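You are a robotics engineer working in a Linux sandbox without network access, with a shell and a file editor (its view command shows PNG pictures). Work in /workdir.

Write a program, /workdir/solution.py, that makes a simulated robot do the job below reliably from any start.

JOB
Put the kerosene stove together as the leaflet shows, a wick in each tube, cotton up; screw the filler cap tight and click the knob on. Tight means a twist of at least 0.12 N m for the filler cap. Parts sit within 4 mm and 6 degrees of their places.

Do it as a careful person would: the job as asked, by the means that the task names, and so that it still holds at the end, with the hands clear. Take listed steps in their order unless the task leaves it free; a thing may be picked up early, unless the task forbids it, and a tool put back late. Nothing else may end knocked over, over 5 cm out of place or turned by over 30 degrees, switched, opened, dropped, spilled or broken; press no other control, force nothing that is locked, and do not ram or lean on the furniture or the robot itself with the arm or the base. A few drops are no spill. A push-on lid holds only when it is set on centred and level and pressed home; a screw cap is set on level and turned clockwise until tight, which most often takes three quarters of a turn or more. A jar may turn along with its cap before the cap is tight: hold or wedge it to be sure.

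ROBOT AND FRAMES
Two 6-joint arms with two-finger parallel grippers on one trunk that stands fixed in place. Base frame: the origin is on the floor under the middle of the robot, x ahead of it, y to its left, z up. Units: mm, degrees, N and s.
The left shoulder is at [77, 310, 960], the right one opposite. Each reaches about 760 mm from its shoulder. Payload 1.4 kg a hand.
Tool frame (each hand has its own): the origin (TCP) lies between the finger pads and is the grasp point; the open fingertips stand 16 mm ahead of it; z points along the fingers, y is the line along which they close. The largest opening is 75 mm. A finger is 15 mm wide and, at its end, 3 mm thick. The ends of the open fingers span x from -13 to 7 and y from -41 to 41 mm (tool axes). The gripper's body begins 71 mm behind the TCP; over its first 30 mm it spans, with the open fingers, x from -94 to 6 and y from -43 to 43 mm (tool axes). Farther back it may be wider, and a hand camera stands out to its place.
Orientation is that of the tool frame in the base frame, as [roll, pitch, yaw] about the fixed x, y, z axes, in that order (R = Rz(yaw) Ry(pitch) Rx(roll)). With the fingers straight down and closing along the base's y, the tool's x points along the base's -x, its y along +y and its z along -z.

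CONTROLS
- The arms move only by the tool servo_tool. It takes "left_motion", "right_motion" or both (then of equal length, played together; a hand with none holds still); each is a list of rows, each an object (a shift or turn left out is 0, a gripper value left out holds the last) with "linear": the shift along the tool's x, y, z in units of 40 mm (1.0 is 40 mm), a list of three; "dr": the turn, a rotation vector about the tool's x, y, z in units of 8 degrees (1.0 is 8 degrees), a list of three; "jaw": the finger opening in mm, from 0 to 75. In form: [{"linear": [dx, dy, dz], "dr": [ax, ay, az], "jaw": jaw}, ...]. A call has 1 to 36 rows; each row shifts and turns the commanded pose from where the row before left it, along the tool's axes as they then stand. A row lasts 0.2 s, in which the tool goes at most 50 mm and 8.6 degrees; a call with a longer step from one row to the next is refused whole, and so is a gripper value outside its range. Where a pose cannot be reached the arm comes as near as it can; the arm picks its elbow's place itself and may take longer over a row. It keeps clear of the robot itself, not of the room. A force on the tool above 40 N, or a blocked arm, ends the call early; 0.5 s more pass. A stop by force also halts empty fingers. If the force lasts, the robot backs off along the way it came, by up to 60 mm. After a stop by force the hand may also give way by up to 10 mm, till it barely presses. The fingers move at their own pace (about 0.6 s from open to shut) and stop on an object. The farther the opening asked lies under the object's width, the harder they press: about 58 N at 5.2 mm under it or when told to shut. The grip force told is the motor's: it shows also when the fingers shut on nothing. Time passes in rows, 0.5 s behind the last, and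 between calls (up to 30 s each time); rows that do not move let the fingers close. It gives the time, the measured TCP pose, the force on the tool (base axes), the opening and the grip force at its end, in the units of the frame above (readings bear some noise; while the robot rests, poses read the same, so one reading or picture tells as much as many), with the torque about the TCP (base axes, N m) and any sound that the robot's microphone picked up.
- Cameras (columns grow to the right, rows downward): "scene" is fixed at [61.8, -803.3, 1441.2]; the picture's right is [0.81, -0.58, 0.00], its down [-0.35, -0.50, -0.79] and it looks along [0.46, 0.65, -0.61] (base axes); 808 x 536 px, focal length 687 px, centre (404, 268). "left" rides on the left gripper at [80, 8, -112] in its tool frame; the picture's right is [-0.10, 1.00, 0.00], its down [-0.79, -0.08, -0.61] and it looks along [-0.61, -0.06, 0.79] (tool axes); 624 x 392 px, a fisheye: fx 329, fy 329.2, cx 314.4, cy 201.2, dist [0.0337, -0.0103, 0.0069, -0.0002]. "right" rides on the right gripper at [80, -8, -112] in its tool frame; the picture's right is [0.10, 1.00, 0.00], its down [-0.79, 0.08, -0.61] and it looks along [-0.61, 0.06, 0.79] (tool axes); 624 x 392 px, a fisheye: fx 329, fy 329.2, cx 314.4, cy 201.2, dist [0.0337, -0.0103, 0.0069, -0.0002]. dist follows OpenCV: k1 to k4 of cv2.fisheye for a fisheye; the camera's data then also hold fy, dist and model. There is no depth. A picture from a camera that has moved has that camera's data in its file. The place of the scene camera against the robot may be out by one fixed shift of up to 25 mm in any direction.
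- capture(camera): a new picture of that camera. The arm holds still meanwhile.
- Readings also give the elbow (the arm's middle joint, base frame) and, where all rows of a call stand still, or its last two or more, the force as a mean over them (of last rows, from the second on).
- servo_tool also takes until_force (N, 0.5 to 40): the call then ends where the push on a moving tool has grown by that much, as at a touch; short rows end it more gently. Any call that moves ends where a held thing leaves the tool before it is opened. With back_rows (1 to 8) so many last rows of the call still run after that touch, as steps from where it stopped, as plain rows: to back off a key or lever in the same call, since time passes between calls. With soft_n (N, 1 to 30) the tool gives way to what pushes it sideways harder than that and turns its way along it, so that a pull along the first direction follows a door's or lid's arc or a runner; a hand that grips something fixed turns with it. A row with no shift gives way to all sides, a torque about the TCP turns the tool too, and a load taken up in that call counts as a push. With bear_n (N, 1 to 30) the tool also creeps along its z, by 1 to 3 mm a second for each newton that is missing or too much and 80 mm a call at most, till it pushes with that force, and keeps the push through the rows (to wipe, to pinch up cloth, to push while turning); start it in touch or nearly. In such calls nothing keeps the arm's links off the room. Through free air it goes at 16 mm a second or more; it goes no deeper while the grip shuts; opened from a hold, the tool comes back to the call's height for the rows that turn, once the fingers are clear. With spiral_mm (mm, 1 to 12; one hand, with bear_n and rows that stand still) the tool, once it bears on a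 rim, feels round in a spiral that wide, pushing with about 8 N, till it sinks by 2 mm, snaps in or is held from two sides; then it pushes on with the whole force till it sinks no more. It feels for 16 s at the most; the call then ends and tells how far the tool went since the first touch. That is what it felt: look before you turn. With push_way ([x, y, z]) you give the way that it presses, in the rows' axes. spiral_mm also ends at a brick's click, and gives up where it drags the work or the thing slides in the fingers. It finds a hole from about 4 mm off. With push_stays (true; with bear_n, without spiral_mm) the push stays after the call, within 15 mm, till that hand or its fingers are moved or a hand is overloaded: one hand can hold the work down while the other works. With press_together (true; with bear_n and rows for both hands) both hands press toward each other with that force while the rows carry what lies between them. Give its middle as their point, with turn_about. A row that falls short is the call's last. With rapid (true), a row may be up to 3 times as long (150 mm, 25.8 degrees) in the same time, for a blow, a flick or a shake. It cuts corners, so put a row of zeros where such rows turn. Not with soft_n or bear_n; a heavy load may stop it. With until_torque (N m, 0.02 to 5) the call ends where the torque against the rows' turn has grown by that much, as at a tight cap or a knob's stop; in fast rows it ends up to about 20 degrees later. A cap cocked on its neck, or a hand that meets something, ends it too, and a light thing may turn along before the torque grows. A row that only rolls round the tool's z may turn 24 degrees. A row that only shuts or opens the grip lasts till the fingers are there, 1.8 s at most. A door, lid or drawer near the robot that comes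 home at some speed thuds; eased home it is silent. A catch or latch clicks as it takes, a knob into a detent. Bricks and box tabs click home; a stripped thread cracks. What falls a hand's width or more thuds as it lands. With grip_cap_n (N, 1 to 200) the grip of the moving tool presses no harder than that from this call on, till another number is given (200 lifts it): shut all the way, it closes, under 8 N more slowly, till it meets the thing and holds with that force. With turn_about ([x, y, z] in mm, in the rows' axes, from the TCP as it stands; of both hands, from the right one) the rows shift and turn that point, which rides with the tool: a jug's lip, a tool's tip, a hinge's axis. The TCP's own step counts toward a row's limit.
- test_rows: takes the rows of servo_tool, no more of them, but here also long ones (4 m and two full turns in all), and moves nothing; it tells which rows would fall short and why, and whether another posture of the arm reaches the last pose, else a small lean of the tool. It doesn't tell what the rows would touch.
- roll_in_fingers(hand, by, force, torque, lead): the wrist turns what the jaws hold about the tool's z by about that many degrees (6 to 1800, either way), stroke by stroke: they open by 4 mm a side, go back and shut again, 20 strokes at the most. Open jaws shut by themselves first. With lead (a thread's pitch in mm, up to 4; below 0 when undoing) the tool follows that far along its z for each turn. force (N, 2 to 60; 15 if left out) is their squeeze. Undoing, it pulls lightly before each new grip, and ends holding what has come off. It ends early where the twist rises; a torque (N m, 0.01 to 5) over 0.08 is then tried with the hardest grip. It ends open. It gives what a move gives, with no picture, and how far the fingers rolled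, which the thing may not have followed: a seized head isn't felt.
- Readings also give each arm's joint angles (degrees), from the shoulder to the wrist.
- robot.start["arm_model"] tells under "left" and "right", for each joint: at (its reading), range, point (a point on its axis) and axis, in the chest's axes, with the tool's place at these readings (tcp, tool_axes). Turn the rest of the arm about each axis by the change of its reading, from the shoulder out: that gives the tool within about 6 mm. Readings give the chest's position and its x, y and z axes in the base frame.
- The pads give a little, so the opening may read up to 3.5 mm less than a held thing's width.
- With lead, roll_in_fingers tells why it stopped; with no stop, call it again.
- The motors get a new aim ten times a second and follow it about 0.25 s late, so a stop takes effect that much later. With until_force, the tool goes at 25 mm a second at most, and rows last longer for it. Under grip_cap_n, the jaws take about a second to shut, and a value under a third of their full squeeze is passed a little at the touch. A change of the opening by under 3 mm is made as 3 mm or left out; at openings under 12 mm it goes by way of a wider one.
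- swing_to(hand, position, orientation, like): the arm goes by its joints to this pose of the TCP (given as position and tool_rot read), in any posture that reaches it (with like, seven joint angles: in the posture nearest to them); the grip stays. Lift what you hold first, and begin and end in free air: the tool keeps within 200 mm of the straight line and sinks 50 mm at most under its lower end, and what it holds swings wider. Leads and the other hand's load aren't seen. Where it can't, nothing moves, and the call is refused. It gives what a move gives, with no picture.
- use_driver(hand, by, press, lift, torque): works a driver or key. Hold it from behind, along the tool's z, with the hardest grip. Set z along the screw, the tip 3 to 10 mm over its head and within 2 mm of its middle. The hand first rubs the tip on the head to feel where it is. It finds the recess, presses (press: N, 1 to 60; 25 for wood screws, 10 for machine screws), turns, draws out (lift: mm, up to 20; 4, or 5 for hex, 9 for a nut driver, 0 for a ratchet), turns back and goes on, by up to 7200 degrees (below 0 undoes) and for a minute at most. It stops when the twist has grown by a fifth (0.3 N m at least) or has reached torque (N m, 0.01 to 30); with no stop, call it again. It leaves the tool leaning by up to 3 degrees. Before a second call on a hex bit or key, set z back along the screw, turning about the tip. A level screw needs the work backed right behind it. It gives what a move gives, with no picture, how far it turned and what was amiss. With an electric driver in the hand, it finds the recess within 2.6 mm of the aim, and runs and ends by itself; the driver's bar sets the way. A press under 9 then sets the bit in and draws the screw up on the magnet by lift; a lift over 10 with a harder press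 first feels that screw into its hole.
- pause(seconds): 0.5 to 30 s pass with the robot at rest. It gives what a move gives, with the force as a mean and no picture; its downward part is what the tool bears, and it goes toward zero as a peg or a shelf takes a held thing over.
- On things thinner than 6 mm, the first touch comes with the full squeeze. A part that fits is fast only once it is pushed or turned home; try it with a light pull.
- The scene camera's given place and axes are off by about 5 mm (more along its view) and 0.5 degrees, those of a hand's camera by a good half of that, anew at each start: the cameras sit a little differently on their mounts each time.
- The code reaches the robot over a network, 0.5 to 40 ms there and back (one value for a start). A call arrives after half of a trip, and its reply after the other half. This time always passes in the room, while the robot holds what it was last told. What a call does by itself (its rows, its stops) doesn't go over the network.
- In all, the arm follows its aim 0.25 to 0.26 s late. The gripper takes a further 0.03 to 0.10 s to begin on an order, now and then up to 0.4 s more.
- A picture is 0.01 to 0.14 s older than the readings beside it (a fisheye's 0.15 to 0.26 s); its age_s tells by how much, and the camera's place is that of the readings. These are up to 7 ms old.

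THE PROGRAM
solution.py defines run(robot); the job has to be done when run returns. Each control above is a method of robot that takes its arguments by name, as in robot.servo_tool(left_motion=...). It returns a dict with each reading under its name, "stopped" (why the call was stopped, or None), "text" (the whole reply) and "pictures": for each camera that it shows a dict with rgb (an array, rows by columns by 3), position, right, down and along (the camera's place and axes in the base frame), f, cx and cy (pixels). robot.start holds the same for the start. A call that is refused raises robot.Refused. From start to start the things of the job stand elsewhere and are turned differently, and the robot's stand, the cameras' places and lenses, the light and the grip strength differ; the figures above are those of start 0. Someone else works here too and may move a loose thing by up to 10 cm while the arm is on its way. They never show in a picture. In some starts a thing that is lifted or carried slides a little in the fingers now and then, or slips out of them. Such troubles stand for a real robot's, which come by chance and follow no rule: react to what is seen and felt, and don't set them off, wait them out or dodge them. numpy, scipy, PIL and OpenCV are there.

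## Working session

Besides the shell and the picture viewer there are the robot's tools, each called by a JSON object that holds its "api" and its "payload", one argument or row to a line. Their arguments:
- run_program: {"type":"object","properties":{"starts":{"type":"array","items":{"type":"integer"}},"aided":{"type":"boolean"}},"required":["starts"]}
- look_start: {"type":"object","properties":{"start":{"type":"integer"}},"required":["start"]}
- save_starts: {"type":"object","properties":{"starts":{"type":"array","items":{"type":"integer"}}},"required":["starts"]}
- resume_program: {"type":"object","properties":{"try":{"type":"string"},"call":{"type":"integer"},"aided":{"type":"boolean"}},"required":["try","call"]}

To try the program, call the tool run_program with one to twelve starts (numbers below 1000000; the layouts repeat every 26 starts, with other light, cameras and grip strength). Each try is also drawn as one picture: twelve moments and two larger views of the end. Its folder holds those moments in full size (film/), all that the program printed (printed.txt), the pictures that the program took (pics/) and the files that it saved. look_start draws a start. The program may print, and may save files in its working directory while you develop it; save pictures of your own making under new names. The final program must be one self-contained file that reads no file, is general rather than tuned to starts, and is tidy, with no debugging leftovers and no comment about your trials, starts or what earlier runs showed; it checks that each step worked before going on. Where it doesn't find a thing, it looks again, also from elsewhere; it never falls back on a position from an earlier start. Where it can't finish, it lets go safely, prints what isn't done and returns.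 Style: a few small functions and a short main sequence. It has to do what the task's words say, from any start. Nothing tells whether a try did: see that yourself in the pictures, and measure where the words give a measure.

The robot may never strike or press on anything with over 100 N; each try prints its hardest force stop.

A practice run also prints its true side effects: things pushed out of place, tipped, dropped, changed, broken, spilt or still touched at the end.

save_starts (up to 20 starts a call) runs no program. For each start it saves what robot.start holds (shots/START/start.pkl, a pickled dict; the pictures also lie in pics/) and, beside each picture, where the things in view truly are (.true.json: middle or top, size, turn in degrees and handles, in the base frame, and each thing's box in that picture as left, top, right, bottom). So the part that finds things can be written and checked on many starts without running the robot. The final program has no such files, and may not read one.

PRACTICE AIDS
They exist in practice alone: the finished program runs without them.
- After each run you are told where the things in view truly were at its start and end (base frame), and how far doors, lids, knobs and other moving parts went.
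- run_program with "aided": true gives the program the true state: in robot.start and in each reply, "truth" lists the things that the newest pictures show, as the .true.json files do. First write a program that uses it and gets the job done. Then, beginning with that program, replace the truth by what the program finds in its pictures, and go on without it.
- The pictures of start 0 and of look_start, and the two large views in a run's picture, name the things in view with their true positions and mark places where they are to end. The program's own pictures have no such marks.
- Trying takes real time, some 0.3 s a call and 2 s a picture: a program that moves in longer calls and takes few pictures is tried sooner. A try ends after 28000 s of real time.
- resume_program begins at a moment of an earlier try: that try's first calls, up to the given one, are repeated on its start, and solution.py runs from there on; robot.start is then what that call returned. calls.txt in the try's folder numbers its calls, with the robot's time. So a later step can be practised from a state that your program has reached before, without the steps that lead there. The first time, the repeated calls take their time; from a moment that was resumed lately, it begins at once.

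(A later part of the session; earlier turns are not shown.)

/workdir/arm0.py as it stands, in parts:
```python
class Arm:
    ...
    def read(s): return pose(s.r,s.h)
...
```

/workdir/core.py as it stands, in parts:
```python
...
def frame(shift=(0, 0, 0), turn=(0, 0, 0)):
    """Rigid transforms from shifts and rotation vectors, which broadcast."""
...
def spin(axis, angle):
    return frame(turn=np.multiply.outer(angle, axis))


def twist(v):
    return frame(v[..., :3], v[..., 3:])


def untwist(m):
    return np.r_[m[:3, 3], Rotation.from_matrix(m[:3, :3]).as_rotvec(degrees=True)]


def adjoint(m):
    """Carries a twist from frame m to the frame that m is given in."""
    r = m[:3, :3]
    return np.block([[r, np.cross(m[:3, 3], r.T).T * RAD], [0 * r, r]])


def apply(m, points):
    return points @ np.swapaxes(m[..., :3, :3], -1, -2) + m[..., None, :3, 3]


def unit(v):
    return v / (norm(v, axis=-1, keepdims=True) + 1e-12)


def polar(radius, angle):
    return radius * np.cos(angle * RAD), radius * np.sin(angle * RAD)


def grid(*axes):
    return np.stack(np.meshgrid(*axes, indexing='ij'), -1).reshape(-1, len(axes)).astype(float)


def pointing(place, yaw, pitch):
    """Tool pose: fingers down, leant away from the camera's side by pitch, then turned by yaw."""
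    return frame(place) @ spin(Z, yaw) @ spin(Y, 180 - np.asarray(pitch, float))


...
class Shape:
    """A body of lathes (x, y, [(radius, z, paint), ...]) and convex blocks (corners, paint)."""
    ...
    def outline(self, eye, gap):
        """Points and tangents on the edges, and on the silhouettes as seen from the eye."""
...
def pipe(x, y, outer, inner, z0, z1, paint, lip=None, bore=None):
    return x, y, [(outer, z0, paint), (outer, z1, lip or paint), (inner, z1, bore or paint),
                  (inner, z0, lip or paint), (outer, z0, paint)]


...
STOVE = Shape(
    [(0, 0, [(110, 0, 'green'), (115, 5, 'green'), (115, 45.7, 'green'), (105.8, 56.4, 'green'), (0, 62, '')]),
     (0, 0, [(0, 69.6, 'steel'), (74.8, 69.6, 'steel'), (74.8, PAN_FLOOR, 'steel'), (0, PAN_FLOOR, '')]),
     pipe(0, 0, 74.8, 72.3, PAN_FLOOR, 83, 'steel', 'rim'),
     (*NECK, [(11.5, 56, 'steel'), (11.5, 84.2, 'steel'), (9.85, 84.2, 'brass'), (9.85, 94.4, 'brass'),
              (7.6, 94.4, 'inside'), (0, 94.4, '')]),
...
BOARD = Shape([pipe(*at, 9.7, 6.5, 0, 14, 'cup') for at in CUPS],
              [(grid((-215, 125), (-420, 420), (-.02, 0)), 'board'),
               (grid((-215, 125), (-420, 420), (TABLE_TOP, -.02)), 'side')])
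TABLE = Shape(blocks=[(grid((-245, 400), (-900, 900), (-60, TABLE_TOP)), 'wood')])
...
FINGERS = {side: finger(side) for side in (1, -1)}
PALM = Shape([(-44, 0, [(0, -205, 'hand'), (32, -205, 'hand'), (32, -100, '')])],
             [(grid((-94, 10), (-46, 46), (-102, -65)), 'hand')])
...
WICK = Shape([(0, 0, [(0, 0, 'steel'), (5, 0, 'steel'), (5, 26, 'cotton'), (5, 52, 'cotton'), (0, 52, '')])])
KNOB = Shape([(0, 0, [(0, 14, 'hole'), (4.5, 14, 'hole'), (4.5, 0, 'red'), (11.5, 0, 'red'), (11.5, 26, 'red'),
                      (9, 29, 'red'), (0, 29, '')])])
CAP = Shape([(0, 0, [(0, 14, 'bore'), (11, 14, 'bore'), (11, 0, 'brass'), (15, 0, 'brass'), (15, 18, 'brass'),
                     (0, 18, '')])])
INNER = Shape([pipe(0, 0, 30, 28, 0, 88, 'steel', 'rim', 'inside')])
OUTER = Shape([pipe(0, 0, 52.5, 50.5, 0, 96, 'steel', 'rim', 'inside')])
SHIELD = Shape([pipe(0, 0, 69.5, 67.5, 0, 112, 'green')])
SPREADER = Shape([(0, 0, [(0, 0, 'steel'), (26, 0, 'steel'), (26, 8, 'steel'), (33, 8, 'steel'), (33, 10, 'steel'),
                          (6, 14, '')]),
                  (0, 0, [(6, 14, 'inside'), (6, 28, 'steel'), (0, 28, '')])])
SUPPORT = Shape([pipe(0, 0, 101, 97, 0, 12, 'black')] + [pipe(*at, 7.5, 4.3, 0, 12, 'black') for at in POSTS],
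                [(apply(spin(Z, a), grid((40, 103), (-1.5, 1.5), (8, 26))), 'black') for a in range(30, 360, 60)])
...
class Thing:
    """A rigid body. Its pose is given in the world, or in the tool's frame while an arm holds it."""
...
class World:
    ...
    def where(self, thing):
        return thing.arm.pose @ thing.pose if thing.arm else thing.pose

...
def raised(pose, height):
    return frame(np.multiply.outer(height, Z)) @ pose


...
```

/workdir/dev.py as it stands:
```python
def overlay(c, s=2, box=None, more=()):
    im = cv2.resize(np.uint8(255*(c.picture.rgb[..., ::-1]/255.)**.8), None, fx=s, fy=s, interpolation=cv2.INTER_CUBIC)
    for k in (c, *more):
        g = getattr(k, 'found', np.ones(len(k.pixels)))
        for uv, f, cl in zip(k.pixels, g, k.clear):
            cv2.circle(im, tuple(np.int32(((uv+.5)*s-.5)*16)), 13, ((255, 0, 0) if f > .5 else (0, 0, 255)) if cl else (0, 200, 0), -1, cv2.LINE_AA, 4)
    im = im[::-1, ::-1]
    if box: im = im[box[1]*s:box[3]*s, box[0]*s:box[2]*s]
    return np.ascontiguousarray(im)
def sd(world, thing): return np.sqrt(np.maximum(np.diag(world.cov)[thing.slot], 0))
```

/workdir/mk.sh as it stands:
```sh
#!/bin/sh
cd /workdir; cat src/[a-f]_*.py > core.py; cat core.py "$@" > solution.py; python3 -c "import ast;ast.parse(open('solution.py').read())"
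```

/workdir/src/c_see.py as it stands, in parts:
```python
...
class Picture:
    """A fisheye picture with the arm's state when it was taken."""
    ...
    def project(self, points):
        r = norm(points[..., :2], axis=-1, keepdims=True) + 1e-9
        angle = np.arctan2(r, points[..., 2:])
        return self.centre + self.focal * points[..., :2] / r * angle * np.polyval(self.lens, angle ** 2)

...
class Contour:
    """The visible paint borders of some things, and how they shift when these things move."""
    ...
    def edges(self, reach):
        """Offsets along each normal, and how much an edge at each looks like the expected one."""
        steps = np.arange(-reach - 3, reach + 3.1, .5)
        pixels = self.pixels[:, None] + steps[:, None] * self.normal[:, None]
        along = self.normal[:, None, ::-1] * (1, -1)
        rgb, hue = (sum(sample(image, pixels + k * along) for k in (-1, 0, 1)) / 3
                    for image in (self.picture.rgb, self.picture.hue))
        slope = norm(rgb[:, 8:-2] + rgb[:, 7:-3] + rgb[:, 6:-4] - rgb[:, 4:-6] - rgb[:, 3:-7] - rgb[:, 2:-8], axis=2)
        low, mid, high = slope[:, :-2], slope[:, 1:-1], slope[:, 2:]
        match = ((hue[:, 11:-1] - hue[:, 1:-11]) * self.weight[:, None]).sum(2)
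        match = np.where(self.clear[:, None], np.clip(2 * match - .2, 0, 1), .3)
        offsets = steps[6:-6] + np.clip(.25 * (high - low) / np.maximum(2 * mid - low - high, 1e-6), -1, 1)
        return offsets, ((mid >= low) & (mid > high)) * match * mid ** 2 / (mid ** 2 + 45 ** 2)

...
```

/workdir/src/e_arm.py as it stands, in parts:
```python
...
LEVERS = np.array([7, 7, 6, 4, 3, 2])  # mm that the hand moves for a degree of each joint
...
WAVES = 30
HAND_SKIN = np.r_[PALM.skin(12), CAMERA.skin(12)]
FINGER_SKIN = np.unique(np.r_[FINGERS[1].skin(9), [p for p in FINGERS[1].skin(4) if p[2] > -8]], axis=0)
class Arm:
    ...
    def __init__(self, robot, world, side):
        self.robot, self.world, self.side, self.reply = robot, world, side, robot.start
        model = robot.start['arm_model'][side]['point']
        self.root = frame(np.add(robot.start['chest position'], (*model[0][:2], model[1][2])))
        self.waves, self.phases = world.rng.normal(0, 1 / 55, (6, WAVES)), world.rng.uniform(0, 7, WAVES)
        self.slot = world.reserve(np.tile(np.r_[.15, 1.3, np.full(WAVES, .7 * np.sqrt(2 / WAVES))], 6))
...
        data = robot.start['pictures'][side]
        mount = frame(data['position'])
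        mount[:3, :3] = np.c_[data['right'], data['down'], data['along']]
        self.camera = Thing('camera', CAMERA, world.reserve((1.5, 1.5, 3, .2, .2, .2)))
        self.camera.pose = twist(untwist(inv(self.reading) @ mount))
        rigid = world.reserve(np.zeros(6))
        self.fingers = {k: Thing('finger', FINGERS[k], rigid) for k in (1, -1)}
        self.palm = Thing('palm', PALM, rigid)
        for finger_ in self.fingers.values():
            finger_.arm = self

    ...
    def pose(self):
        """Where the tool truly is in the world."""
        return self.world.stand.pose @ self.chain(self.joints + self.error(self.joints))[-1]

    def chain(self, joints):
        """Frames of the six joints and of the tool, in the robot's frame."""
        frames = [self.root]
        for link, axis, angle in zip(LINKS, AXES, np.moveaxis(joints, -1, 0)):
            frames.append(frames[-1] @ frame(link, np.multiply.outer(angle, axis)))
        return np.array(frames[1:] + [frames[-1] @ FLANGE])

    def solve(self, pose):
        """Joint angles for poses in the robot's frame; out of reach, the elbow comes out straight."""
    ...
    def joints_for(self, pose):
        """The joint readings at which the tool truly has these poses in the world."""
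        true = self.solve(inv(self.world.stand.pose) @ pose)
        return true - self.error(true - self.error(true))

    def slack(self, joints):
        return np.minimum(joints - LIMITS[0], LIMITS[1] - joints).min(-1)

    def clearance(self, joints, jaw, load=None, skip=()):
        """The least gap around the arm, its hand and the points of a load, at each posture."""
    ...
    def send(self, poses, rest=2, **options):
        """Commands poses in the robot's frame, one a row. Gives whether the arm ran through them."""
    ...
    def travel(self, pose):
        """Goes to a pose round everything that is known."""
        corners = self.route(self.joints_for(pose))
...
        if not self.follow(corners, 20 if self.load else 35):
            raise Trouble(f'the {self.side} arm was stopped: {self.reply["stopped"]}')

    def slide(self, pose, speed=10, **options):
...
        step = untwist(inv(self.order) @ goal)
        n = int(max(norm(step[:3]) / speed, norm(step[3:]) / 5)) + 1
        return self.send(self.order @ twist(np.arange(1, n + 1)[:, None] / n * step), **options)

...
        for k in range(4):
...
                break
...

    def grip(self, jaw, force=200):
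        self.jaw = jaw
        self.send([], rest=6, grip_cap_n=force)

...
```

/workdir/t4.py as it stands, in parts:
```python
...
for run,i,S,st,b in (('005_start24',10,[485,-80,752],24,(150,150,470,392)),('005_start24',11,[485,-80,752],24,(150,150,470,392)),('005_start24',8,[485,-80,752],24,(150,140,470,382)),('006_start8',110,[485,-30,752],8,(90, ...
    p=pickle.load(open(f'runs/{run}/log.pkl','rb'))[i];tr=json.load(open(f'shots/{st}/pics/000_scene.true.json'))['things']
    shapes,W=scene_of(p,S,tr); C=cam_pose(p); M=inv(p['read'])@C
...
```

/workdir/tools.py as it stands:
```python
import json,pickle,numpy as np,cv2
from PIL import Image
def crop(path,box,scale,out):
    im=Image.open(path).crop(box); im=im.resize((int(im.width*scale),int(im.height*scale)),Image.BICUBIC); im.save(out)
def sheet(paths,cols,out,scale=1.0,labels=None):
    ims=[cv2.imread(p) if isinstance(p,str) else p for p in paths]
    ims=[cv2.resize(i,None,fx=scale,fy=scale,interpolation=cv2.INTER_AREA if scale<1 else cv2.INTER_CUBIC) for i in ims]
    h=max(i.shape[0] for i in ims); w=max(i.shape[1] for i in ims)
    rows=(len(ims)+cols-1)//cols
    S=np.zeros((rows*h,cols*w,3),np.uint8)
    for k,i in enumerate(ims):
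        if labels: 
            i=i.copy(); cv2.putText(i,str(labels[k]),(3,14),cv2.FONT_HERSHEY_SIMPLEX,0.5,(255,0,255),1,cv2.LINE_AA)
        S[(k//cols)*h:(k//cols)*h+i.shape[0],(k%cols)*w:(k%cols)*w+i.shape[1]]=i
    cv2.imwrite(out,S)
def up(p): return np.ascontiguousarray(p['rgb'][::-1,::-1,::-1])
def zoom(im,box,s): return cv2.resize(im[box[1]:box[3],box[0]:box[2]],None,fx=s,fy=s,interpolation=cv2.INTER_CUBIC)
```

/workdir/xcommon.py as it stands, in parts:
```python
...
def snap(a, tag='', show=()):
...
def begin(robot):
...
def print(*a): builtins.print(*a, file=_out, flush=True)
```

{"api": "run_program", "payload": {
  "starts": [2,5],
  "aided": true
}}

```text
start 2: the program ran to its end; ended at 848 s after 386 calls; force stops 0; side effects: none; picture: runs/009_start2/film.png
truly, at the start (base frame, mm): stove wick middle [375.0, 305.0, 778.0], turned -90.0 degrees; stove wick middle [375.0, 267.0, 778.0], turned -90.0 degrees; stove wick middle [375.0, 229.0, 778.0], turned -90.0 degrees; stove wick middle [375.0, 191.0, 778.0], turned -90.0 degrees; stove wick middle [375.0, 153.0, 778.0], turned -90.0 degrees; stove wick middle [375.0, 115.0, 778.0], turned -90.0 degrees; stove wick middle [375.0, 77.0, 778.0], turned -90.0 degrees; stove wick middle [375.0, 39.0, 778.0], turned -90.0 degrees; inner burner sleeve middle [422.0, -442.0, 796.0], turned 32.0 degrees; outer burner sleeve middle [405.0, -315.0, 800.0], turned -90.0 degrees; heat shield middle [648.0, -264.0, 808.0], turned -26.0 degrees; flame spreader middle [355.0, -199.0, 766.0], turned 56.0 degrees; pan support middle [530.0, 242.0, 765.0], turned -167.0 degrees; filler cap middle [327.0, 177.0, 761.0], turned 69.0 degrees; lever knob middle [363.0, -43.0, 763.0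], turned 88.0 degrees; cream work board middle [490.0, -30.0, 753.0], turned -90.0 degrees
truly, at the end (base frame, mm): stove wick middle [375.0, 305.0, 778.0], turned -90.0 degrees; stove wick middle [375.0, 267.0, 778.0], turned -90.0 degrees; stove wick middle [375.0, 229.0, 778.0], turned -90.0 degrees; stove wick middle [375.0, 191.0, 778.0], turned -90.0 degrees; stove wick middle [375.0, 153.0, 778.0], turned -90.0 degrees; stove wick middle [375.0, 115.0, 778.0], turned -90.0 degrees; stove wick middle [375.0, 77.0, 778.0], turned -90.0 degrees; stove wick middle [375.0, 39.0, 778.0], turned -90.0 degrees; inner burner sleeve middle [422.0, -442.0, 796.0], turned 32.0 degrees; outer burner sleeve middle [405.0, -315.0, 800.0], turned -90.0 degrees; heat shield middle [648.0, -264.0, 808.0], turned -26.0 degrees; flame spreader middle [355.0, -199.0, 766.0], turned 56.0 degrees; pan support middle [530.0, 242.0, 765.0], turned -167.0 degrees; filler cap middle [327.0, 177.0, 761.0], turned 69.0 degrees; lever knob middle [363.0, -43.0, 763.0], turned 88.0 degrees

start 5: the program ran to its end; ended at 859 s after 386 calls; force stops 0; side effects: none; picture: runs/009_start5/film.png
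truly, at the start (base frame, mm): stove wick middle [375.0, 255.0, 778.0], turned -90.0 degrees; stove wick middle [375.0, 217.0, 778.0], turned -90.0 degrees; stove wick middle [375.0, 179.0, 778.0], turned -90.0 degrees; stove wick middle [375.0, 141.0, 778.0], turned -90.0 degrees; stove wick middle [375.0, 103.0, 778.0], turned -90.0 degrees; stove wick middle [375.0, 65.0, 778.0], turned -90.0 degrees; stove wick middle [375.0, 27.0, 778.0], turned -90.0 degrees; stove wick middle [375.0, -11.0, 778.0], turned -90.0 degrees; inner burner sleeve middle [653.0, -245.0, 796.0], turned 84.0 degrees; outer burner sleeve middle [340.0, -362.0, 800.0], turned 86.0 degrees; heat shield middle [624.0, -414.0, 808.0], turned 179.0 degrees; flame spreader middle [479.0, -263.0, 766.0], turned -46.0 degrees; pan support middle [537.0, 259.0, 765.0], turned -173.0 degrees; filler cap middle [331.0, -228.0, 761.0], turned 127.0 degrees; lever knob middle [418.0, 91.0, 763.0], turned 80.0 degrees; cream work board middle [490.0, -80.0, 753.0], turned -90.0 degrees
truly, at the end (base frame, mm): stove wick middle [375.0, 255.0, 778.0], turned -90.0 degrees; stove wick middle [375.0, 217.0, 778.0], turned -90.0 degrees; stove wick middle [375.0, 179.0, 778.0], turned -90.0 degrees; stove wick middle [375.0, 141.0, 778.0], turned -90.0 degrees; stove wick middle [375.0, 103.0, 778.0], turned -90.0 degrees; stove wick middle [375.0, 65.0, 778.0], turned -90.0 degrees; stove wick middle [375.0, 27.0, 778.0], turned -90.0 degrees; stove wick middle [375.0, -11.0, 778.0], turned -90.0 degrees; inner burner sleeve middle [653.0, -245.0, 796.0], turned 84.0 degrees; outer burner sleeve middle [340.0, -362.0, 800.0], turned 86.0 degrees; heat shield middle [624.0, -414.0, 808.0], turned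 179.0 degrees; flame spreader middle [479.0, -263.0, 766.0], turned -46.0 degrees; pan support middle [537.0, 259.0, 765.0], turned -173.0 degrees; filler cap middle [331.0, -228.0, 761.0], turned 127.0 degrees; lever knob middle [418.0, 91.0, 763.0], turned 80.0 degrees
```

```bash
cd /workdir && for d in $(ls -d runs/* | tail -2); do cat $d/log.txt | sed 's/  */ /g'; done
```

```text
left A 12 rms [2.13 0.59 2.81 0.71 0.46 2.19 0.6 0.52 1.28] mean0 [-0.13 -0.08 2.06 -0.08 -0.11 -0.41 0.52 0.13 -0.11]
left B 12 rms [0.98 1.26 1.42 1.05 0.9 1.53 0.74 0.86 0.73] mean0 [-0.27 -0.68 0.14 -0.15 0.05 -0.1 0.12 0.14 -0.13]
left C 12 rms [1.06 1.51 0.93 0.61 0.83 0.98 1.08 0.53 0.77] mean0 [-0.65 -1.03 -0.32 -0.23 0.08 -0.1 0.25 0.13 -0.22]
left D 12 rms [0.85 1.05 0.65 0.56 0.61 0.76 0.5 0.67 0.9 ] mean0 [-0.49 -0.67 0.19 -0.14 0.04 -0.19 0.33 0.09 -0.17]
right A 12 rms [1.49 1.01 3.12 0.83 0.73 0.9 0.49 0.56 1.91] mean0 [-0.8 0.39 2.7 0.12 -0.3 -0.31 0.54 -0.08 0.08]
right B 12 rms [1. 1.31 1.32 0.77 0.71 1.29 0.52 0.84 0.95] mean0 [ 0.01 0.65 -0.39 0.06 0.07 0.01 -0.02 0.07 0.15]
right C 12 rms [0.86 1.1 1.68 0.86 0.53 1.02 0.73 0.56 0.95] mean0 [-0.39 0.79 -1.51 0.14 0.09 0.2 -0.16 -0.05 0.19]
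right D 12 rms [0.77 1. 1.5 0.65 0.79 1.08 0.77 0.48 0.97] mean0 [-0.57 0.61 -1.07 0.07 0.07 0.07 0.06 0.02 0.1 ]
left A 12 rms [1.21 0.78 2.61 0.52 0.63 1.09 0.61 0.5 1.74] mean0 [-0.13 -0.07 2.12 -0.05 -0.27 -0.17 0.21 0.08 -0.08]
left B 12 rms [0.51 0.94 0.65 0.73 0.84 0.97 0.36 0.75 0.9 ] mean0 [-0.22 -0.24 0.27 0.01 -0.09 0.02 0.02 -0.13 0.06]
left C 12 rms [0.8 0.62 0.96 0.46 0.39 1.29 0.69 0.47 1.02] mean0 [ 0.03 0.34 -0.32 0.08 -0.01 0.1 -0.11 -0.15 0.18]
left D 12 rms [0.53 0.57 0.69 0.45 0.42 0.65 0.48 0.53 0.93] mean0 [-0.17 0.14 -0.15 0.07 0.02 -0.03 0.1 -0.14 0.09]
right A 12 rms [1.61 0.92 3.19 0.64 0.41 0.98 0.4 0.54 1.64] mean0 [-0.69 -0.14 2.42 0.04 -0.27 -0.29 0.51 -0.07 0.02]
right B 12 rms [0.91 0.96 0.52 0.6 0.54 0.8 0.61 0.66 0.81] mean0 [-0.76 -0.18 -0.18 0.06 -0.14 0.14 0.04 -0.15 0.06]
right C 12 rms [0.73 0.41 1.08 0.58 0.57 0.98 0.79 0.45 0.67] mean0 [-0.32 0.1 -0.54 0.06 0.02 0.05 0.01 -0.08 -0.02]
right D 12 rms [0.52 0.44 0.53 0.64 0.36 0.87 0.6 0.47 0.68] mean0 [-0.31 0.15 -0.09 0.1 -0.03 0.02 0.05 -0.15 0. ]
```

```bash
cd /workdir && python3 - <<'E'
import pickle
L=pickle.load(open('runs/007_start2/log.pkl','rb'))
last=None
for i,p in enumerate(L):
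    for t in p['truth']:
        if 'knob' in t['name'] and (t['centre'],t['yaw'])!=last: last=(t['centre'],t['yaw']); print(i,p['tag'],last,t['tilt'])
print([i for i,p in enumerate(L) if any('knob' in t['name'] for t in p['truth'])])
import re
s=open('src/e_arm.py').read()
a=s.index('    def slide('); b=s.index('    def grip(')
s=s[:a]+'''    def slide(self, pose, speed=10, **options):
        """Goes straight to a nearby pose, allowing for sag and for the joints' friction."""
        goal = self.joints_for(pose)
        goal = self.chain(goal + self.sag + FRICTION * np.tanh((goal - self.joints) / .1))[-1]
        step = untwist(inv(self.order) @ goal)
        n = int(max(norm(step[:3]) / speed, norm(step[3:]) / 5)) + 1
        return self.send(self.order @ twist(np.arange(1, n + 1)[:, None] / n * step), **options)

    def settle(self, pose, within=.8):
        """Shakes the joints through their friction onto a pose that is already near."""
        goal = self.joints_for(pose)
        for k in range(4):
            if norm((self.pose - pose)[:3, 3]) < within:
                break
            self.sag = self.sag + .7 * (k > 0) * (goal - self.joints)
            self.send(self.chain(goal + self.sag + np.outer(SHAKE, np.sign(goal - self.joints)))[-1])

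'''+s[b:]
s=s.replace("WAVES = 30\n","FRICTION = .28  # degrees by which a joint trails its command\nSHAKE = FRICTION * np.array([2, -2, 1.7, -1.7, 1.4, -1.4, 1, -1, .6, -.6, 0])\nWAVES = 30\n")
s=s.replace("self.order, self.jaw, self.load = self.reading, self.width, None","self.order, self.jaw, self.load, self.sag = self.reading, self.width, None, 0")
s=s.replace("        corners[0] = self.solve(self.order)\n","        corners[0], self.sag = self.solve(self.order), 0\n")
open('src/e_arm.py','w').write(s)
E
cat > x3.py <<'E'
@guarded
def run(robot):
    robot, w, A, S = begin(robot)
    for name, side, views in (('lever', 'left', ((0, 10), (-70, 30), (-60, 60), (0, 50))), ('lever', 'right', ((0, 10), (70, 30), (60, 60))), ('filler', 'left', ((0, 0), (-30, 40), (-70, 65))),
                              ('flame', 'right', ((0, 0), (30, 30), (60, 55), (60, 70))), ('pan', 'left', ((0, -10), (0, 20), (0, 50), (-30, 35))), ('inner', 'right', ((0, 0), (-20, 50))), ('outer', 'right', ((0, 0), (0, 40))), ('heat', 'right', ((0, 25), (0, 50)))):
        a = A[side]; t = w.parts[name]; m = apply(t.pose, t.shape.middle)[0]
        o = A['left' if side == 'right' else 'right']
        if norm((o.pose - o.park)[:3, 3]) > 30: o.travel(o.park)
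        for yaw, pitch in views:
            for h in range(10, 150, 10):
                P = raised(pointing(m, yaw, pitch) @ frame((-5, 0, -20 - t.shape.radius * .7)), h); q = a.joints_for(P)[None]
                if a.slack(q) > 3 and a.clearance(q, 75) > 12:
                    a.travel(P); snap(a, name); break
            else: print('no view', name, yaw, pitch)
E
./mk.sh dev.py xcommon.py x3.py
```

```text
0 cal ([363.0, -43.0, 763.0], 88.0) 89
10 in ([363.0, -43.0, 763.0], 87.0) 89
11 left ([368.0, -42.0, 763.0], 7.0) 87
[0, 1, 2, 3, 4, 5, 6, 7, 8, 9, 10, 11, 12, 13, 14, 15, 16, 17, 18, 19, 20, 21, 22, 23, 24, 25, 26, 27, 28, 29, 30, 31, 32, 33, 34, 35, 36, 37, 38, 39, 40, 41, 42, 43, 44, 45, 46, 47, 48, 49, 50, 51, 52, 53, 54, 55, 56, 57, 58, 59, 60, 61, 62, 63, 64, 65, 66, 67, 68, 69, 70, 71, 72, 73]
```

{"api": "run_program", "payload": {
  "starts": [2],
  "aided": true
}}

```text
start 2: the program ran to its end; ended at 172 s after 67 calls; force stops 0; side effects: none; picture: runs/010_start2/film.png
truly, at the start (base frame, mm): stove wick middle [375.0, 305.0, 778.0], turned -90.0 degrees; stove wick middle [375.0, 267.0, 778.0], turned -90.0 degrees; stove wick middle [375.0, 229.0, 778.0], turned -90.0 degrees; stove wick middle [375.0, 191.0, 778.0], turned -90.0 degrees; stove wick middle [375.0, 153.0, 778.0], turned -90.0 degrees; stove wick middle [375.0, 115.0, 778.0], turned -90.0 degrees; stove wick middle [375.0, 77.0, 778.0], turned -90.0 degrees; stove wick middle [375.0, 39.0, 778.0], turned -90.0 degrees; inner burner sleeve middle [422.0, -442.0, 796.0], turned 32.0 degrees; outer burner sleeve middle [405.0, -315.0, 800.0], turned -90.0 degrees; heat shield middle [648.0, -264.0, 808.0], turned -26.0 degrees; flame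 spreader middle [355.0, -199.0, 766.0], turned 56.0 degrees; pan support middle [530.0, 242.0, 765.0], turned -167.0 degrees; filler cap middle [327.0, 177.0, 761.0], turned 69.0 degrees; lever knob middle [363.0, -43.0, 763.0], turned 88.0 degrees; cream work board middle [490.0, -30.0, 753.0], turned -90.0 degrees
truly, at the end (base frame, mm): stove wick middle [375.0, 305.0, 778.0], turned -90.0 degrees; stove wick middle [375.0, 267.0, 778.0], turned -90.0 degrees; stove wick middle [375.0, 229.0, 778.0], turned -90.0 degrees; stove wick middle [375.0, 191.0, 778.0], turned -90.0 degrees; stove wick middle [375.0, 153.0, 778.0], turned -90.0 degrees; stove wick middle [375.0, 115.0, 778.0], turned -90.0 degrees; stove wick middle [375.0, 77.0, 778.0], turned -90.0 degrees; stove wick middle [375.0, 39.0, 778.0], turned -90.0 degrees; inner burner sleeve middle [422.0, -442.0, 796.0], turned 32.0 degrees; outer burner sleeve middle [405.0, -315.0, 800.0], turned -90.0 degrees; heat shield middle [648.0, -264.0, 808.0], turned -26.0 degrees; flame spreader middle [355.0, -199.0, 766.0], turned 56.0 degrees; pan support middle [500.0, 235.0, 765.0], turned -166.0 degrees; filler cap middle [327.0, 177.0, 761.0], turned 69.0 degrees; lever knob middle [363.0, -43.0, 763.0], turned 87.0 degrees; stove tank middle [533.0, -30.0, 855.0], turned -90.0 degrees
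```

```bash
cd /workdir && d=$(ls -d runs/* | tail -1); cat $d/log.txt | sed 's/  */ /g' | cut -c1-100; python3 - <<E
from tools import *
L=pickle.load(open('$d/log.pkl','rb'))
sheet([zoom(up(p),(212,190,412,392),2) for p in L[4:20]],4,'v/a.png',1,labels=range(4,20))
E
```

```text
[535. -30. 752.] 8
fingers 0.43566736833879965 1.0273474223848686
 pic0 call5 cal: q 0.76 s 4.5 d [ 0.61 -11.64 -5.2 1.85 -2.9 -4.36] []
fingers 0.5599086596805941 0.7272661590114994
 pic1 call8 cal: q 0.72 s 3.2 d [ 0.28 1.35 4.74 0.12 -0.12 -0.47] []
[ 81.32 7.04 -110.7 ]
fingers 0.5428683790249575 2.1503441791421274
 pic2 call12 cal: q 0.75 s 2.1 d [ -4.19 -10.69 0.3 2.03 0.06 -1.38] []
fingers 0.5708441525937765 1.3710405587055747
 pic3 call15 cal: q 0.74 s 1.7 d [-1.31 -0.76 0.26 0.45 -0.09 0.01] []
[ 79.21 -6.2 -107.47]
 pic4 call18 lever: q 0.66 s 1.8 d [-1.42 1.74 1.86 0.11 0.08 -0.05] []
 pic5 call20 lever: q 0.71 s 1.9 d [ 2.08 1.77 0.79 -0.21 -0.26 0.42] []
 pic6 call22 lever: q 0.42 s 1.5 d [-3.78 -1.35 1.07 0.23 -0.41 -0.08] []
 pic7 call24 lever: q 0.57 s 1.9 d [ 0.54 -1.25 0.22 0.08 0.58 -0.4 ] []
 pic8 call27 lever: q 0.67 s 1.6 d [-1.6 0.09 0.67 0.07 0.03 0.01] []
 pic9 call29 lever: q 0.66 s 1.7 d [ 3.03 -1.53 -1.18 0.31 0.84 -0.22] []
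 pic10 call31 lever: q 0.63 s 2.6 d [-0.66 -1.17 0.22 -0.37 0.19 0.03] []
 pic11 call34 filler: q 0.69 s 1.5 d [-1.7 1.37 -0.99 0.32 -0.44 -0.38] []
 pic12 call36 filler: q 0.66 s 1.3 d [-1.73 -0.23 -1. -0.12 -0.38 -0.25] []
 pic13 call38 filler: q 0.53 s 1.5 d [-3.33 2.17 1.67 0.2 -0.44 0.2 ] []
 pic14 call41 flame: q 0.60 s 1.8 d [-1.69 1.28 -0.99 -0.29 -0.27 0.29] []
 pic15 call43 flame: q 0.65 s 2.1 d [-2.48 0.39 1.76 -0.15 -0.41 -0.02] []
 pic16 call45 flame: q 0.67 s 0.9 d [-0.6 -0.64 0.8 -0.1 -0.11 0.2 ] []
 pic17 call47 flame: q 0.64 s 0.8 d [-0.89 -1.37 -0.48 0.1 -0.14 -0.23] []
no view pan 0 -10
 pic18 call50 pan: q 0.74 s 1.5 d [-0.04 0.94 -2.28 0.14 0.01 -0.07] []
 pic19 call52 pan: q 0.70 s 1.1 d [-0.55 0.58 -0.77 0.1 -0.04 -0.05] []
 pic20 call54 pan: q 0.74 s 1.5 d [-0.09 0.87 -0.77 -0.03 -0.18 0.04] []
 pic21 call57 inner: q 0.75 s 1.5 d [-1.35 2.54 0.05 -0.44 -0.3 0.08] []
 pic22 call59 inner: q 0.74 s 0.5 d [ 0.05 0.14 0.01 -0.05 0. 0.23] []
 pic23 call61 outer: q 0.72 s 1.3 d [-1.17 0.27 0.61 0.06 -0.09 -0.07] []
 pic24 call63 outer: q 0.71 s 1.2 d [ 0.38 -0.18 -0.06 0.1 -0.02 0.24] []
 pic25 call65 heat: q 0.74 s 1.4 d [ 0.06 0.24 1.48 0.06 -0.05 0.16] []
 pic26 call67 heat: q 0.73 s 1.1 d [ 0.93 1.65 -0.37 -0.1 0.11 0.04] []
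```

View /workdir/v/a.png

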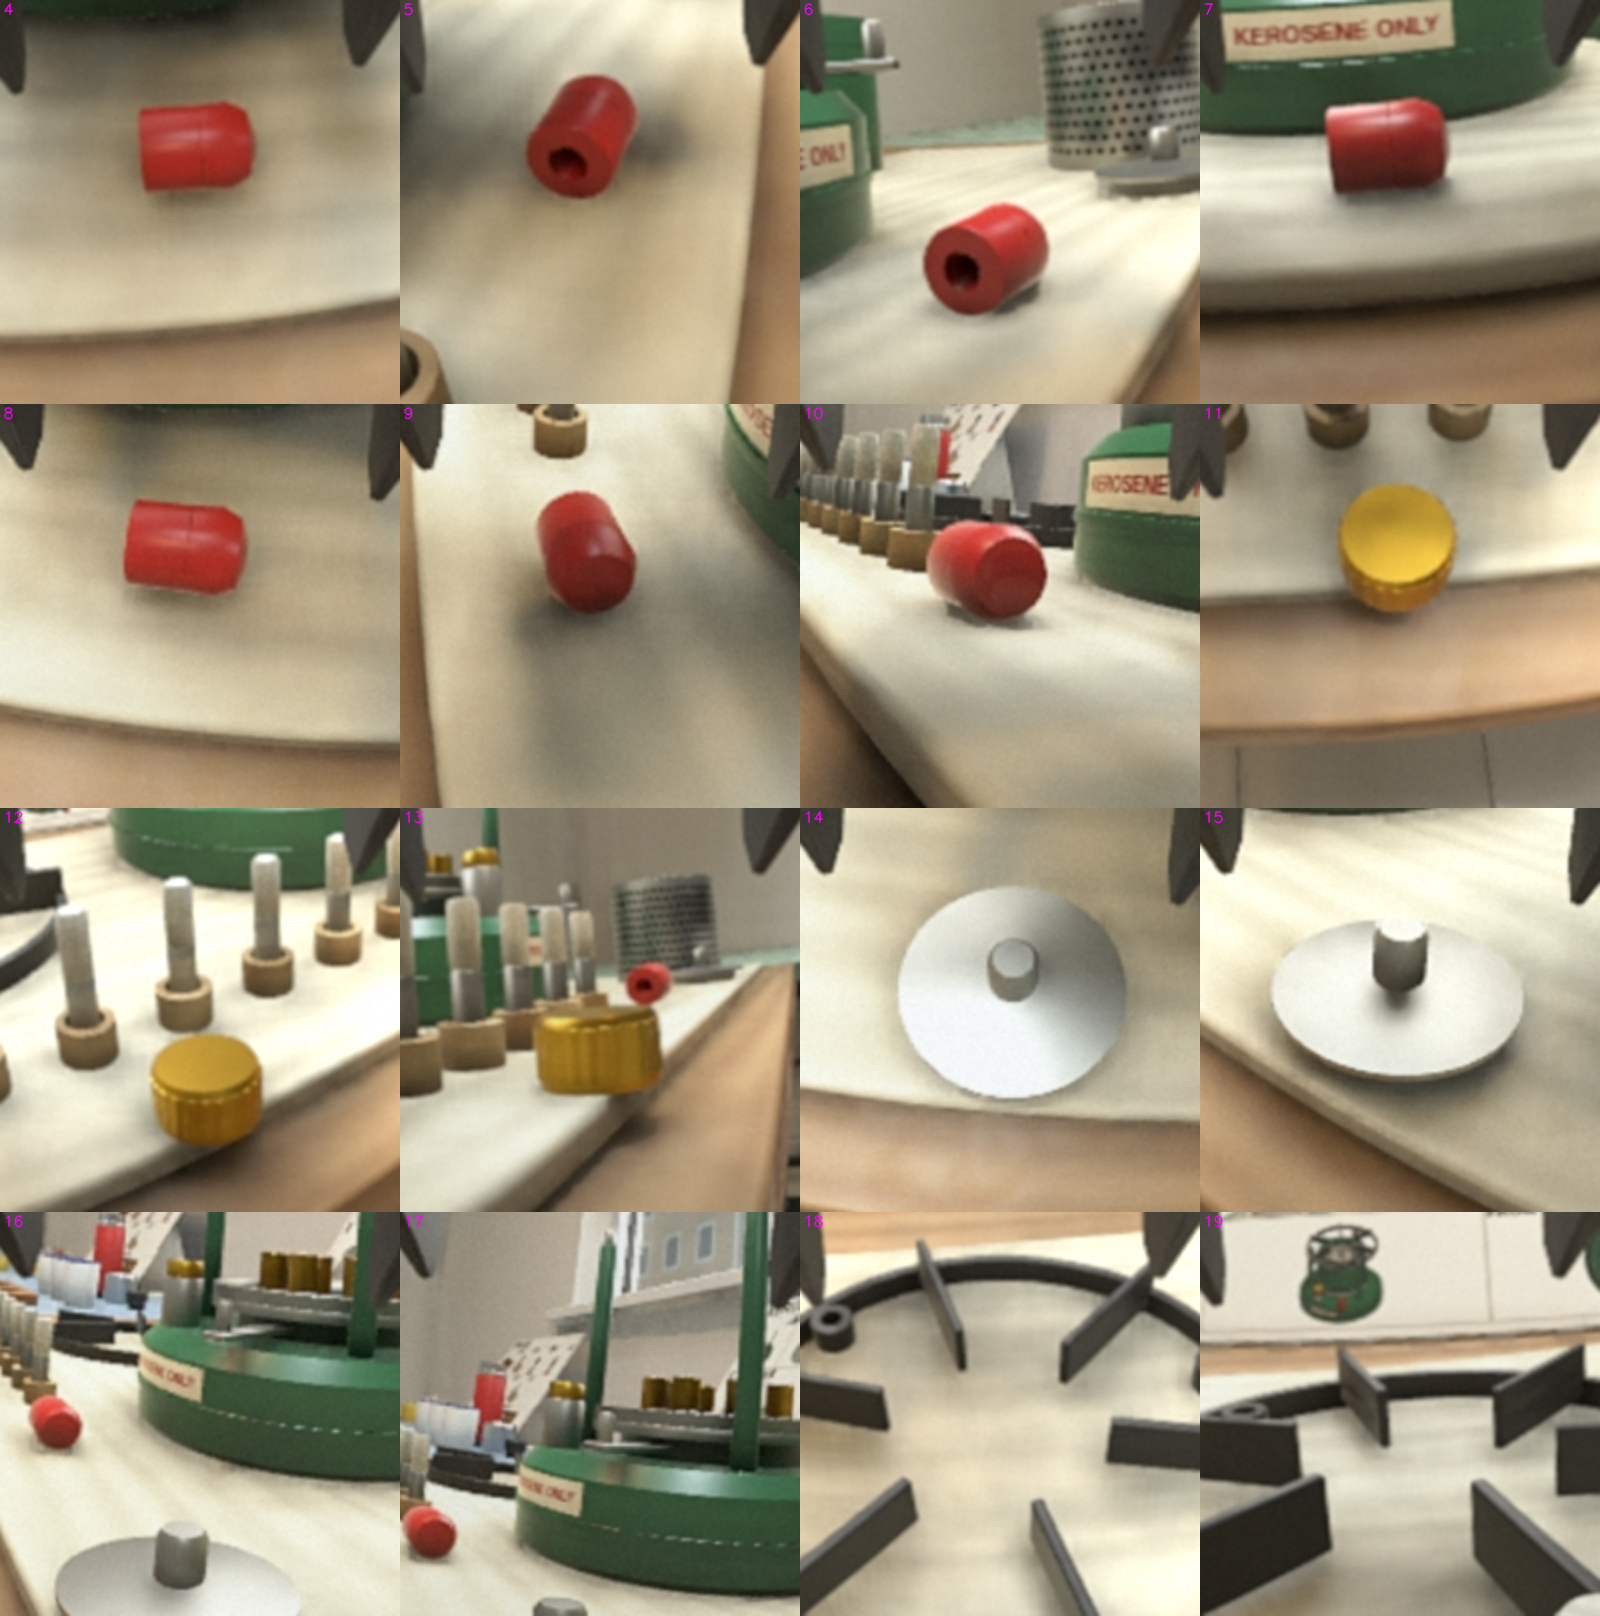

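```bash
cd /workdir && python3 - <<'E'
s=open('src/c_see.py').read()
s=s.replace("match = np.where(self.clear[:, None], np.clip(2 * match - .2, 0, 1), .3)","match = np.where(self.clear[:, None], np.clip(2 * match - .2, 0, 1), .6)")
open('src/c_see.py','w').write(s)
E
./mk.sh; cat > shapefit.py <<'E'
from replay import *
from scipy.spatial import cKDTree
class FakeArm: joints=None; width=0
def load(run):
    L=pickle.load(open(f'runs/{run}/log.pkl','rb'))
    for p in L: p['P']=Picture(p,FakeArm)
    return L
SH={'stove':STOVE,'board':BOARD,'table':TABLE,'inner':INNER,'outer':OUTER,'heat':SHIELD,'flame':SPREADER,'filler':CAP,'pan':SUPPORT,'lever':KNOB}
def base_view(p,skip=()):
    C=inv(p['cam']); v={}
    for n,M in p['things'].items():
        sh=WICK if n.startswith('wick') else SH.get(n)
        if sh and n not in skip: v[Thing(n,sh,None)]=C@M
    for s in (1,-1): v[Thing('f',FINGERS[s],None)]=C@p['tool']@frame(s*p['jaw']/2*Y)
    v[Thing('p',PALM,None)]=C@p['tool']
    return v
def shapefit(build,g,free,pics,name,pose,dims,own=.3,reaches=(6,4,3,2,2,2),out='v/a.png',half=60,s=3):
    """pose: one world pose or a list per picture"""
    poses=[pose.copy() for _ in pics] if np.ndim(pose)==2 else [m.copy() for m in pose]
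    g=dict(g); g0=dict(g); B=lambda g:build(type('g',(),g)); nd=len(dims); off=np.zeros((len(pics),6))
    for reach in reaches:
        sh=B(g); alts=[B({**g,k:g[k]+.2}) for k in free]; rows=[];rhs=[];ws=[];cs=[]
        for i,p in enumerate(pics):
            v=base_view(p,[name if isinstance(name,str) else name[i]]); t=Thing('t',sh,None); v[t]=M=inv(p['cam'])@poses[i]@twist(off[i]); P=p['P']
            c=Contour(P,v,[t],2); cs.append(c)
            if len(c.pixels)<5: continue
            o,l=c.edges(reach); pull=l*np.exp(-.5*(o/(reach/2.2))**2); c.found=pull.sum(1)/(pull.sum(1)+.15); aim=(pull*o).sum(1)/(pull.sum(1)+1e-9)
            def dist(shape):
                X_,T_=shape.outline(inv(M)[:3,3],.15); u=P.project(apply(M,X_)); tt=unit(P.project(apply(M,X_+.01*T_))-u)
                f=lambda u,t:np.c_[u,3*(t[:,0]**2-t[:,1]**2),6*t[:,0]*t[:,1]]
                k=cKDTree(f(u,tt)).query(f(c.pixels,c.normal[:,::-1]*(1,-1)))[1]; return ((u[k]-c.pixels)*c.normal).sum(1)
            d0=dist(sh); J=np.zeros((len(aim),len(free)+nd+6*len(pics)))
            for k,al in enumerate(alts): J[:,k]=np.clip((dist(al)-d0)/.2,-4,4)
            Jn=(c.shift*c.normal[:,None]).sum(2); A_=adjoint(inv(poses[i])@frame(poses[i][:3,3]))
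            J[:,len(free):len(free)+nd]=Jn@A_[:,dims]; J[:,len(free)+nd+6*i:][:,:6]=Jn
            rows.append(J);rhs.append(aim);ws.append(c.found)
        J,r,w=map(np.concatenate,(rows,rhs,ws))
        pr=np.r_[np.full(len(free),1/3**2),np.full(nd,1e-3),np.tile(1/(own*np.array([1,1,1,.3,.3,.3]))**2,len(pics))]
        x0=np.r_[[g[k]-g0[k] for k in free],np.zeros(nd),off.ravel()]
        d=np.linalg.solve(J.T@(J*w[:,None])/2+np.diag(pr),J.T@(w*r)/2-pr*x0)
        for k,x in zip(free,d): g[k]=round(float(g[k]+x),2)
        e=np.zeros(6); e[dims]=d[len(free):len(free)+nd]; off+=d[len(free)+nd:].reshape(-1,6)
        poses=[frame(m[:3,3])@twist(e)@inv(frame(m[:3,3]))@m for m in poses]
    print(g,'rms',np.sqrt((w*r*r).sum()/w.sum()).round(2),'found',w.mean().round(2),untwist(poses[0]))
    ims=[]
    for c in cs:
        if len(c.pixels)<5: continue
        u,v=np.int32((623,391)-(c.pixels.min(0)+c.pixels.max(0))/2); u=np.clip(u,half,624-half); v=np.clip(v,half,392-half)
        ims.append(overlay(c,s,(u-half,v-half,u+half,v+half)))
    return ims
E
cat > t12.py <<'E'
from shapefit import *
L=load('010_start2'); ims=[]
for i,p in enumerate(L):
    for t in p['truth']:
        if 'pan' in t['name'] and i>13: print(i,t['centre'],t['yaw'],end=';')
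print()
knob=lambda g:Shape([(0,0,[(0,14,'hole'),(g.h,14,'hole'),(g.h,0,'red'),(g.r0,0,'red'),(g.r1,g.z1,'red'),(g.r2,g.z2,'red'),(g.r3,g.z3,'red'),(0,g.z3,'')])])
ims+=shapefit(knob,dict(h=4,r0=10.8,r1=10.8,z1=16,r2=11.5,z2=24,r3=8,z3=29),['h','r0','r1','r2','z2','r3','z3'],L[4:11],'lever',frame((-172,-13,11),-92*Z)@spin(Y,89)@frame(-14.5*Z),[0,1,2,3,5],half=40,s=4)
cap=lambda g:Shape([(0,0,[(0,14,'bore'),(11,14,'bore'),(11,0,'brass'),(g.r0,0,'brass'),(g.r0,g.z1,'brass'),(g.r2,g.z2,'brass'),(0,g.z2,'')])])
ims+=shapefit(cap,dict(r0=15,z1=16,r2=13.5,z2=18),['r0','z1','r2','z2'],L[11:14],'filler',L[11]['things']['filler'],[0,1],half=40,s=4)
sheet(ims,5,'v/a.png');ims=[]
sp=lambda g:Shape([(0,0,[(0,0,'steel'),(26,0,'steel'),(26,g.z0,'steel'),(g.R,g.z0,'inside'),(g.R,g.z1,'steel'),(g.r,g.z2,'')]),(0,0,[(g.r,g.z2,'inside'),(g.r,g.z3,'inside'),(g.r4,g.z4,'steel'),(0,g.z4,'')])])
ims+=shapefit(sp,dict(z0=8,R=33,z1=10,r=6.5,z2=14,z3=26,r4=5,z4=28),['z0','R','z1','r','z2','z3','r4','z4'],[L[i] for i in (6,14,15,16)],'flame',L[11]['things']['flame'],[0,1],half=70,s=3)
sheet(ims,4,'v/b.png');ims=[]
pan=lambda g:Shape([pipe(0,0,g.R,g.r,0,g.h,'black')]+[pipe(*polar(g.Rp,120*k),g.so,g.si,0,g.sh,'black') for k in range(3)],[(apply(spin(Z,a+g.da),grid((g.f0,g.f1),(-g.t,g.t),(g.z0,g.z1))),'black') for a in range(30,360,60)])
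ims+=shapefit(pan,dict(R=101,r=97,h=12,Rp=90,so=7.5,si=4.3,sh=12,da=0,f0=40,f1=103,t=1.5,z0=8,z1=26),['R','r','h','Rp','so','si','sh','da','f0','f1','t','z0','z1'],L[18:21],'pan',frame((-35,265,0),(-166+90)*Z),[0,1,5],half=150,s=2,reaches=(10,8,6,4,3,2,2))
sheet(ims,3,'v/c.png')
sheet(['v/a.png','v/b.png','v/c.png'],1,'v/a.png')
E
python3 t12.py
```

```text
14 [530.0, 242.0, 765.0] -167.0;15 [530.0, 242.0, 765.0] -167.0;16 [530.0, 242.0, 765.0] -167.0;17 [530.0, 242.0, 765.0] -167.0;18 [530.0, 242.0, 765.0] -167.0;19 [500.0, 235.0, 765.0] -166.0;20 [500.0, 235.0, 765.0] -166.0;21 [500.0, 235.0, 765.0] -166.0;22 [500.0, 235.0, 765.0] -166.0;23 [500.0, 235.0, 765.0] -166.0;24 [500.0, 235.0, 765.0] -166.0;25 [500.0, 235.0, 765.0] -166.0;26 [500.0, 235.0, 765.0] -166.0;
{'h': 4.51, 'r0': 10.59, 'r1': 10.75, 'z1': 16, 'r2': 11.15, 'z2': 21.97, 'r3': 8.46, 'z3': 27.69} rms 0.51 found 0.78 [-171.06    1.47   11.32   69.71   67.6   -71.13]
{'r0': 15.13, 'z1': 14.9, 'r2': 13.62, 'z2': 17.86} rms 0.44 found 0.77 [-206.96  206.61    0.      0.      0.     69.  ]
{'z0': 8.22, 'R': 32.99, 'z1': 10.05, 'r': 6.86, 'z2': 13.52, 'z3': 25.52, 'r4': 5.57, 'z4': 28.1} rms 0.41 found 0.47 [-179.46 -170.05    0.      0.      0.     56.  ]
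{'R': 103.32, 'r': 98.54, 'h': 10.93, 'Rp': 90.11, 'so': 8.42, 'si': 4.3, 'sh': 11.31, 'da': -0.03, 'f0': 38.65, 'f1': 101.98, 't': 1.64, 'z0': 4.16, 'z1': 24.66} rms 0.44 found 0.6 [-33.86 265.13   0.     0.     0.   -75.87]
```

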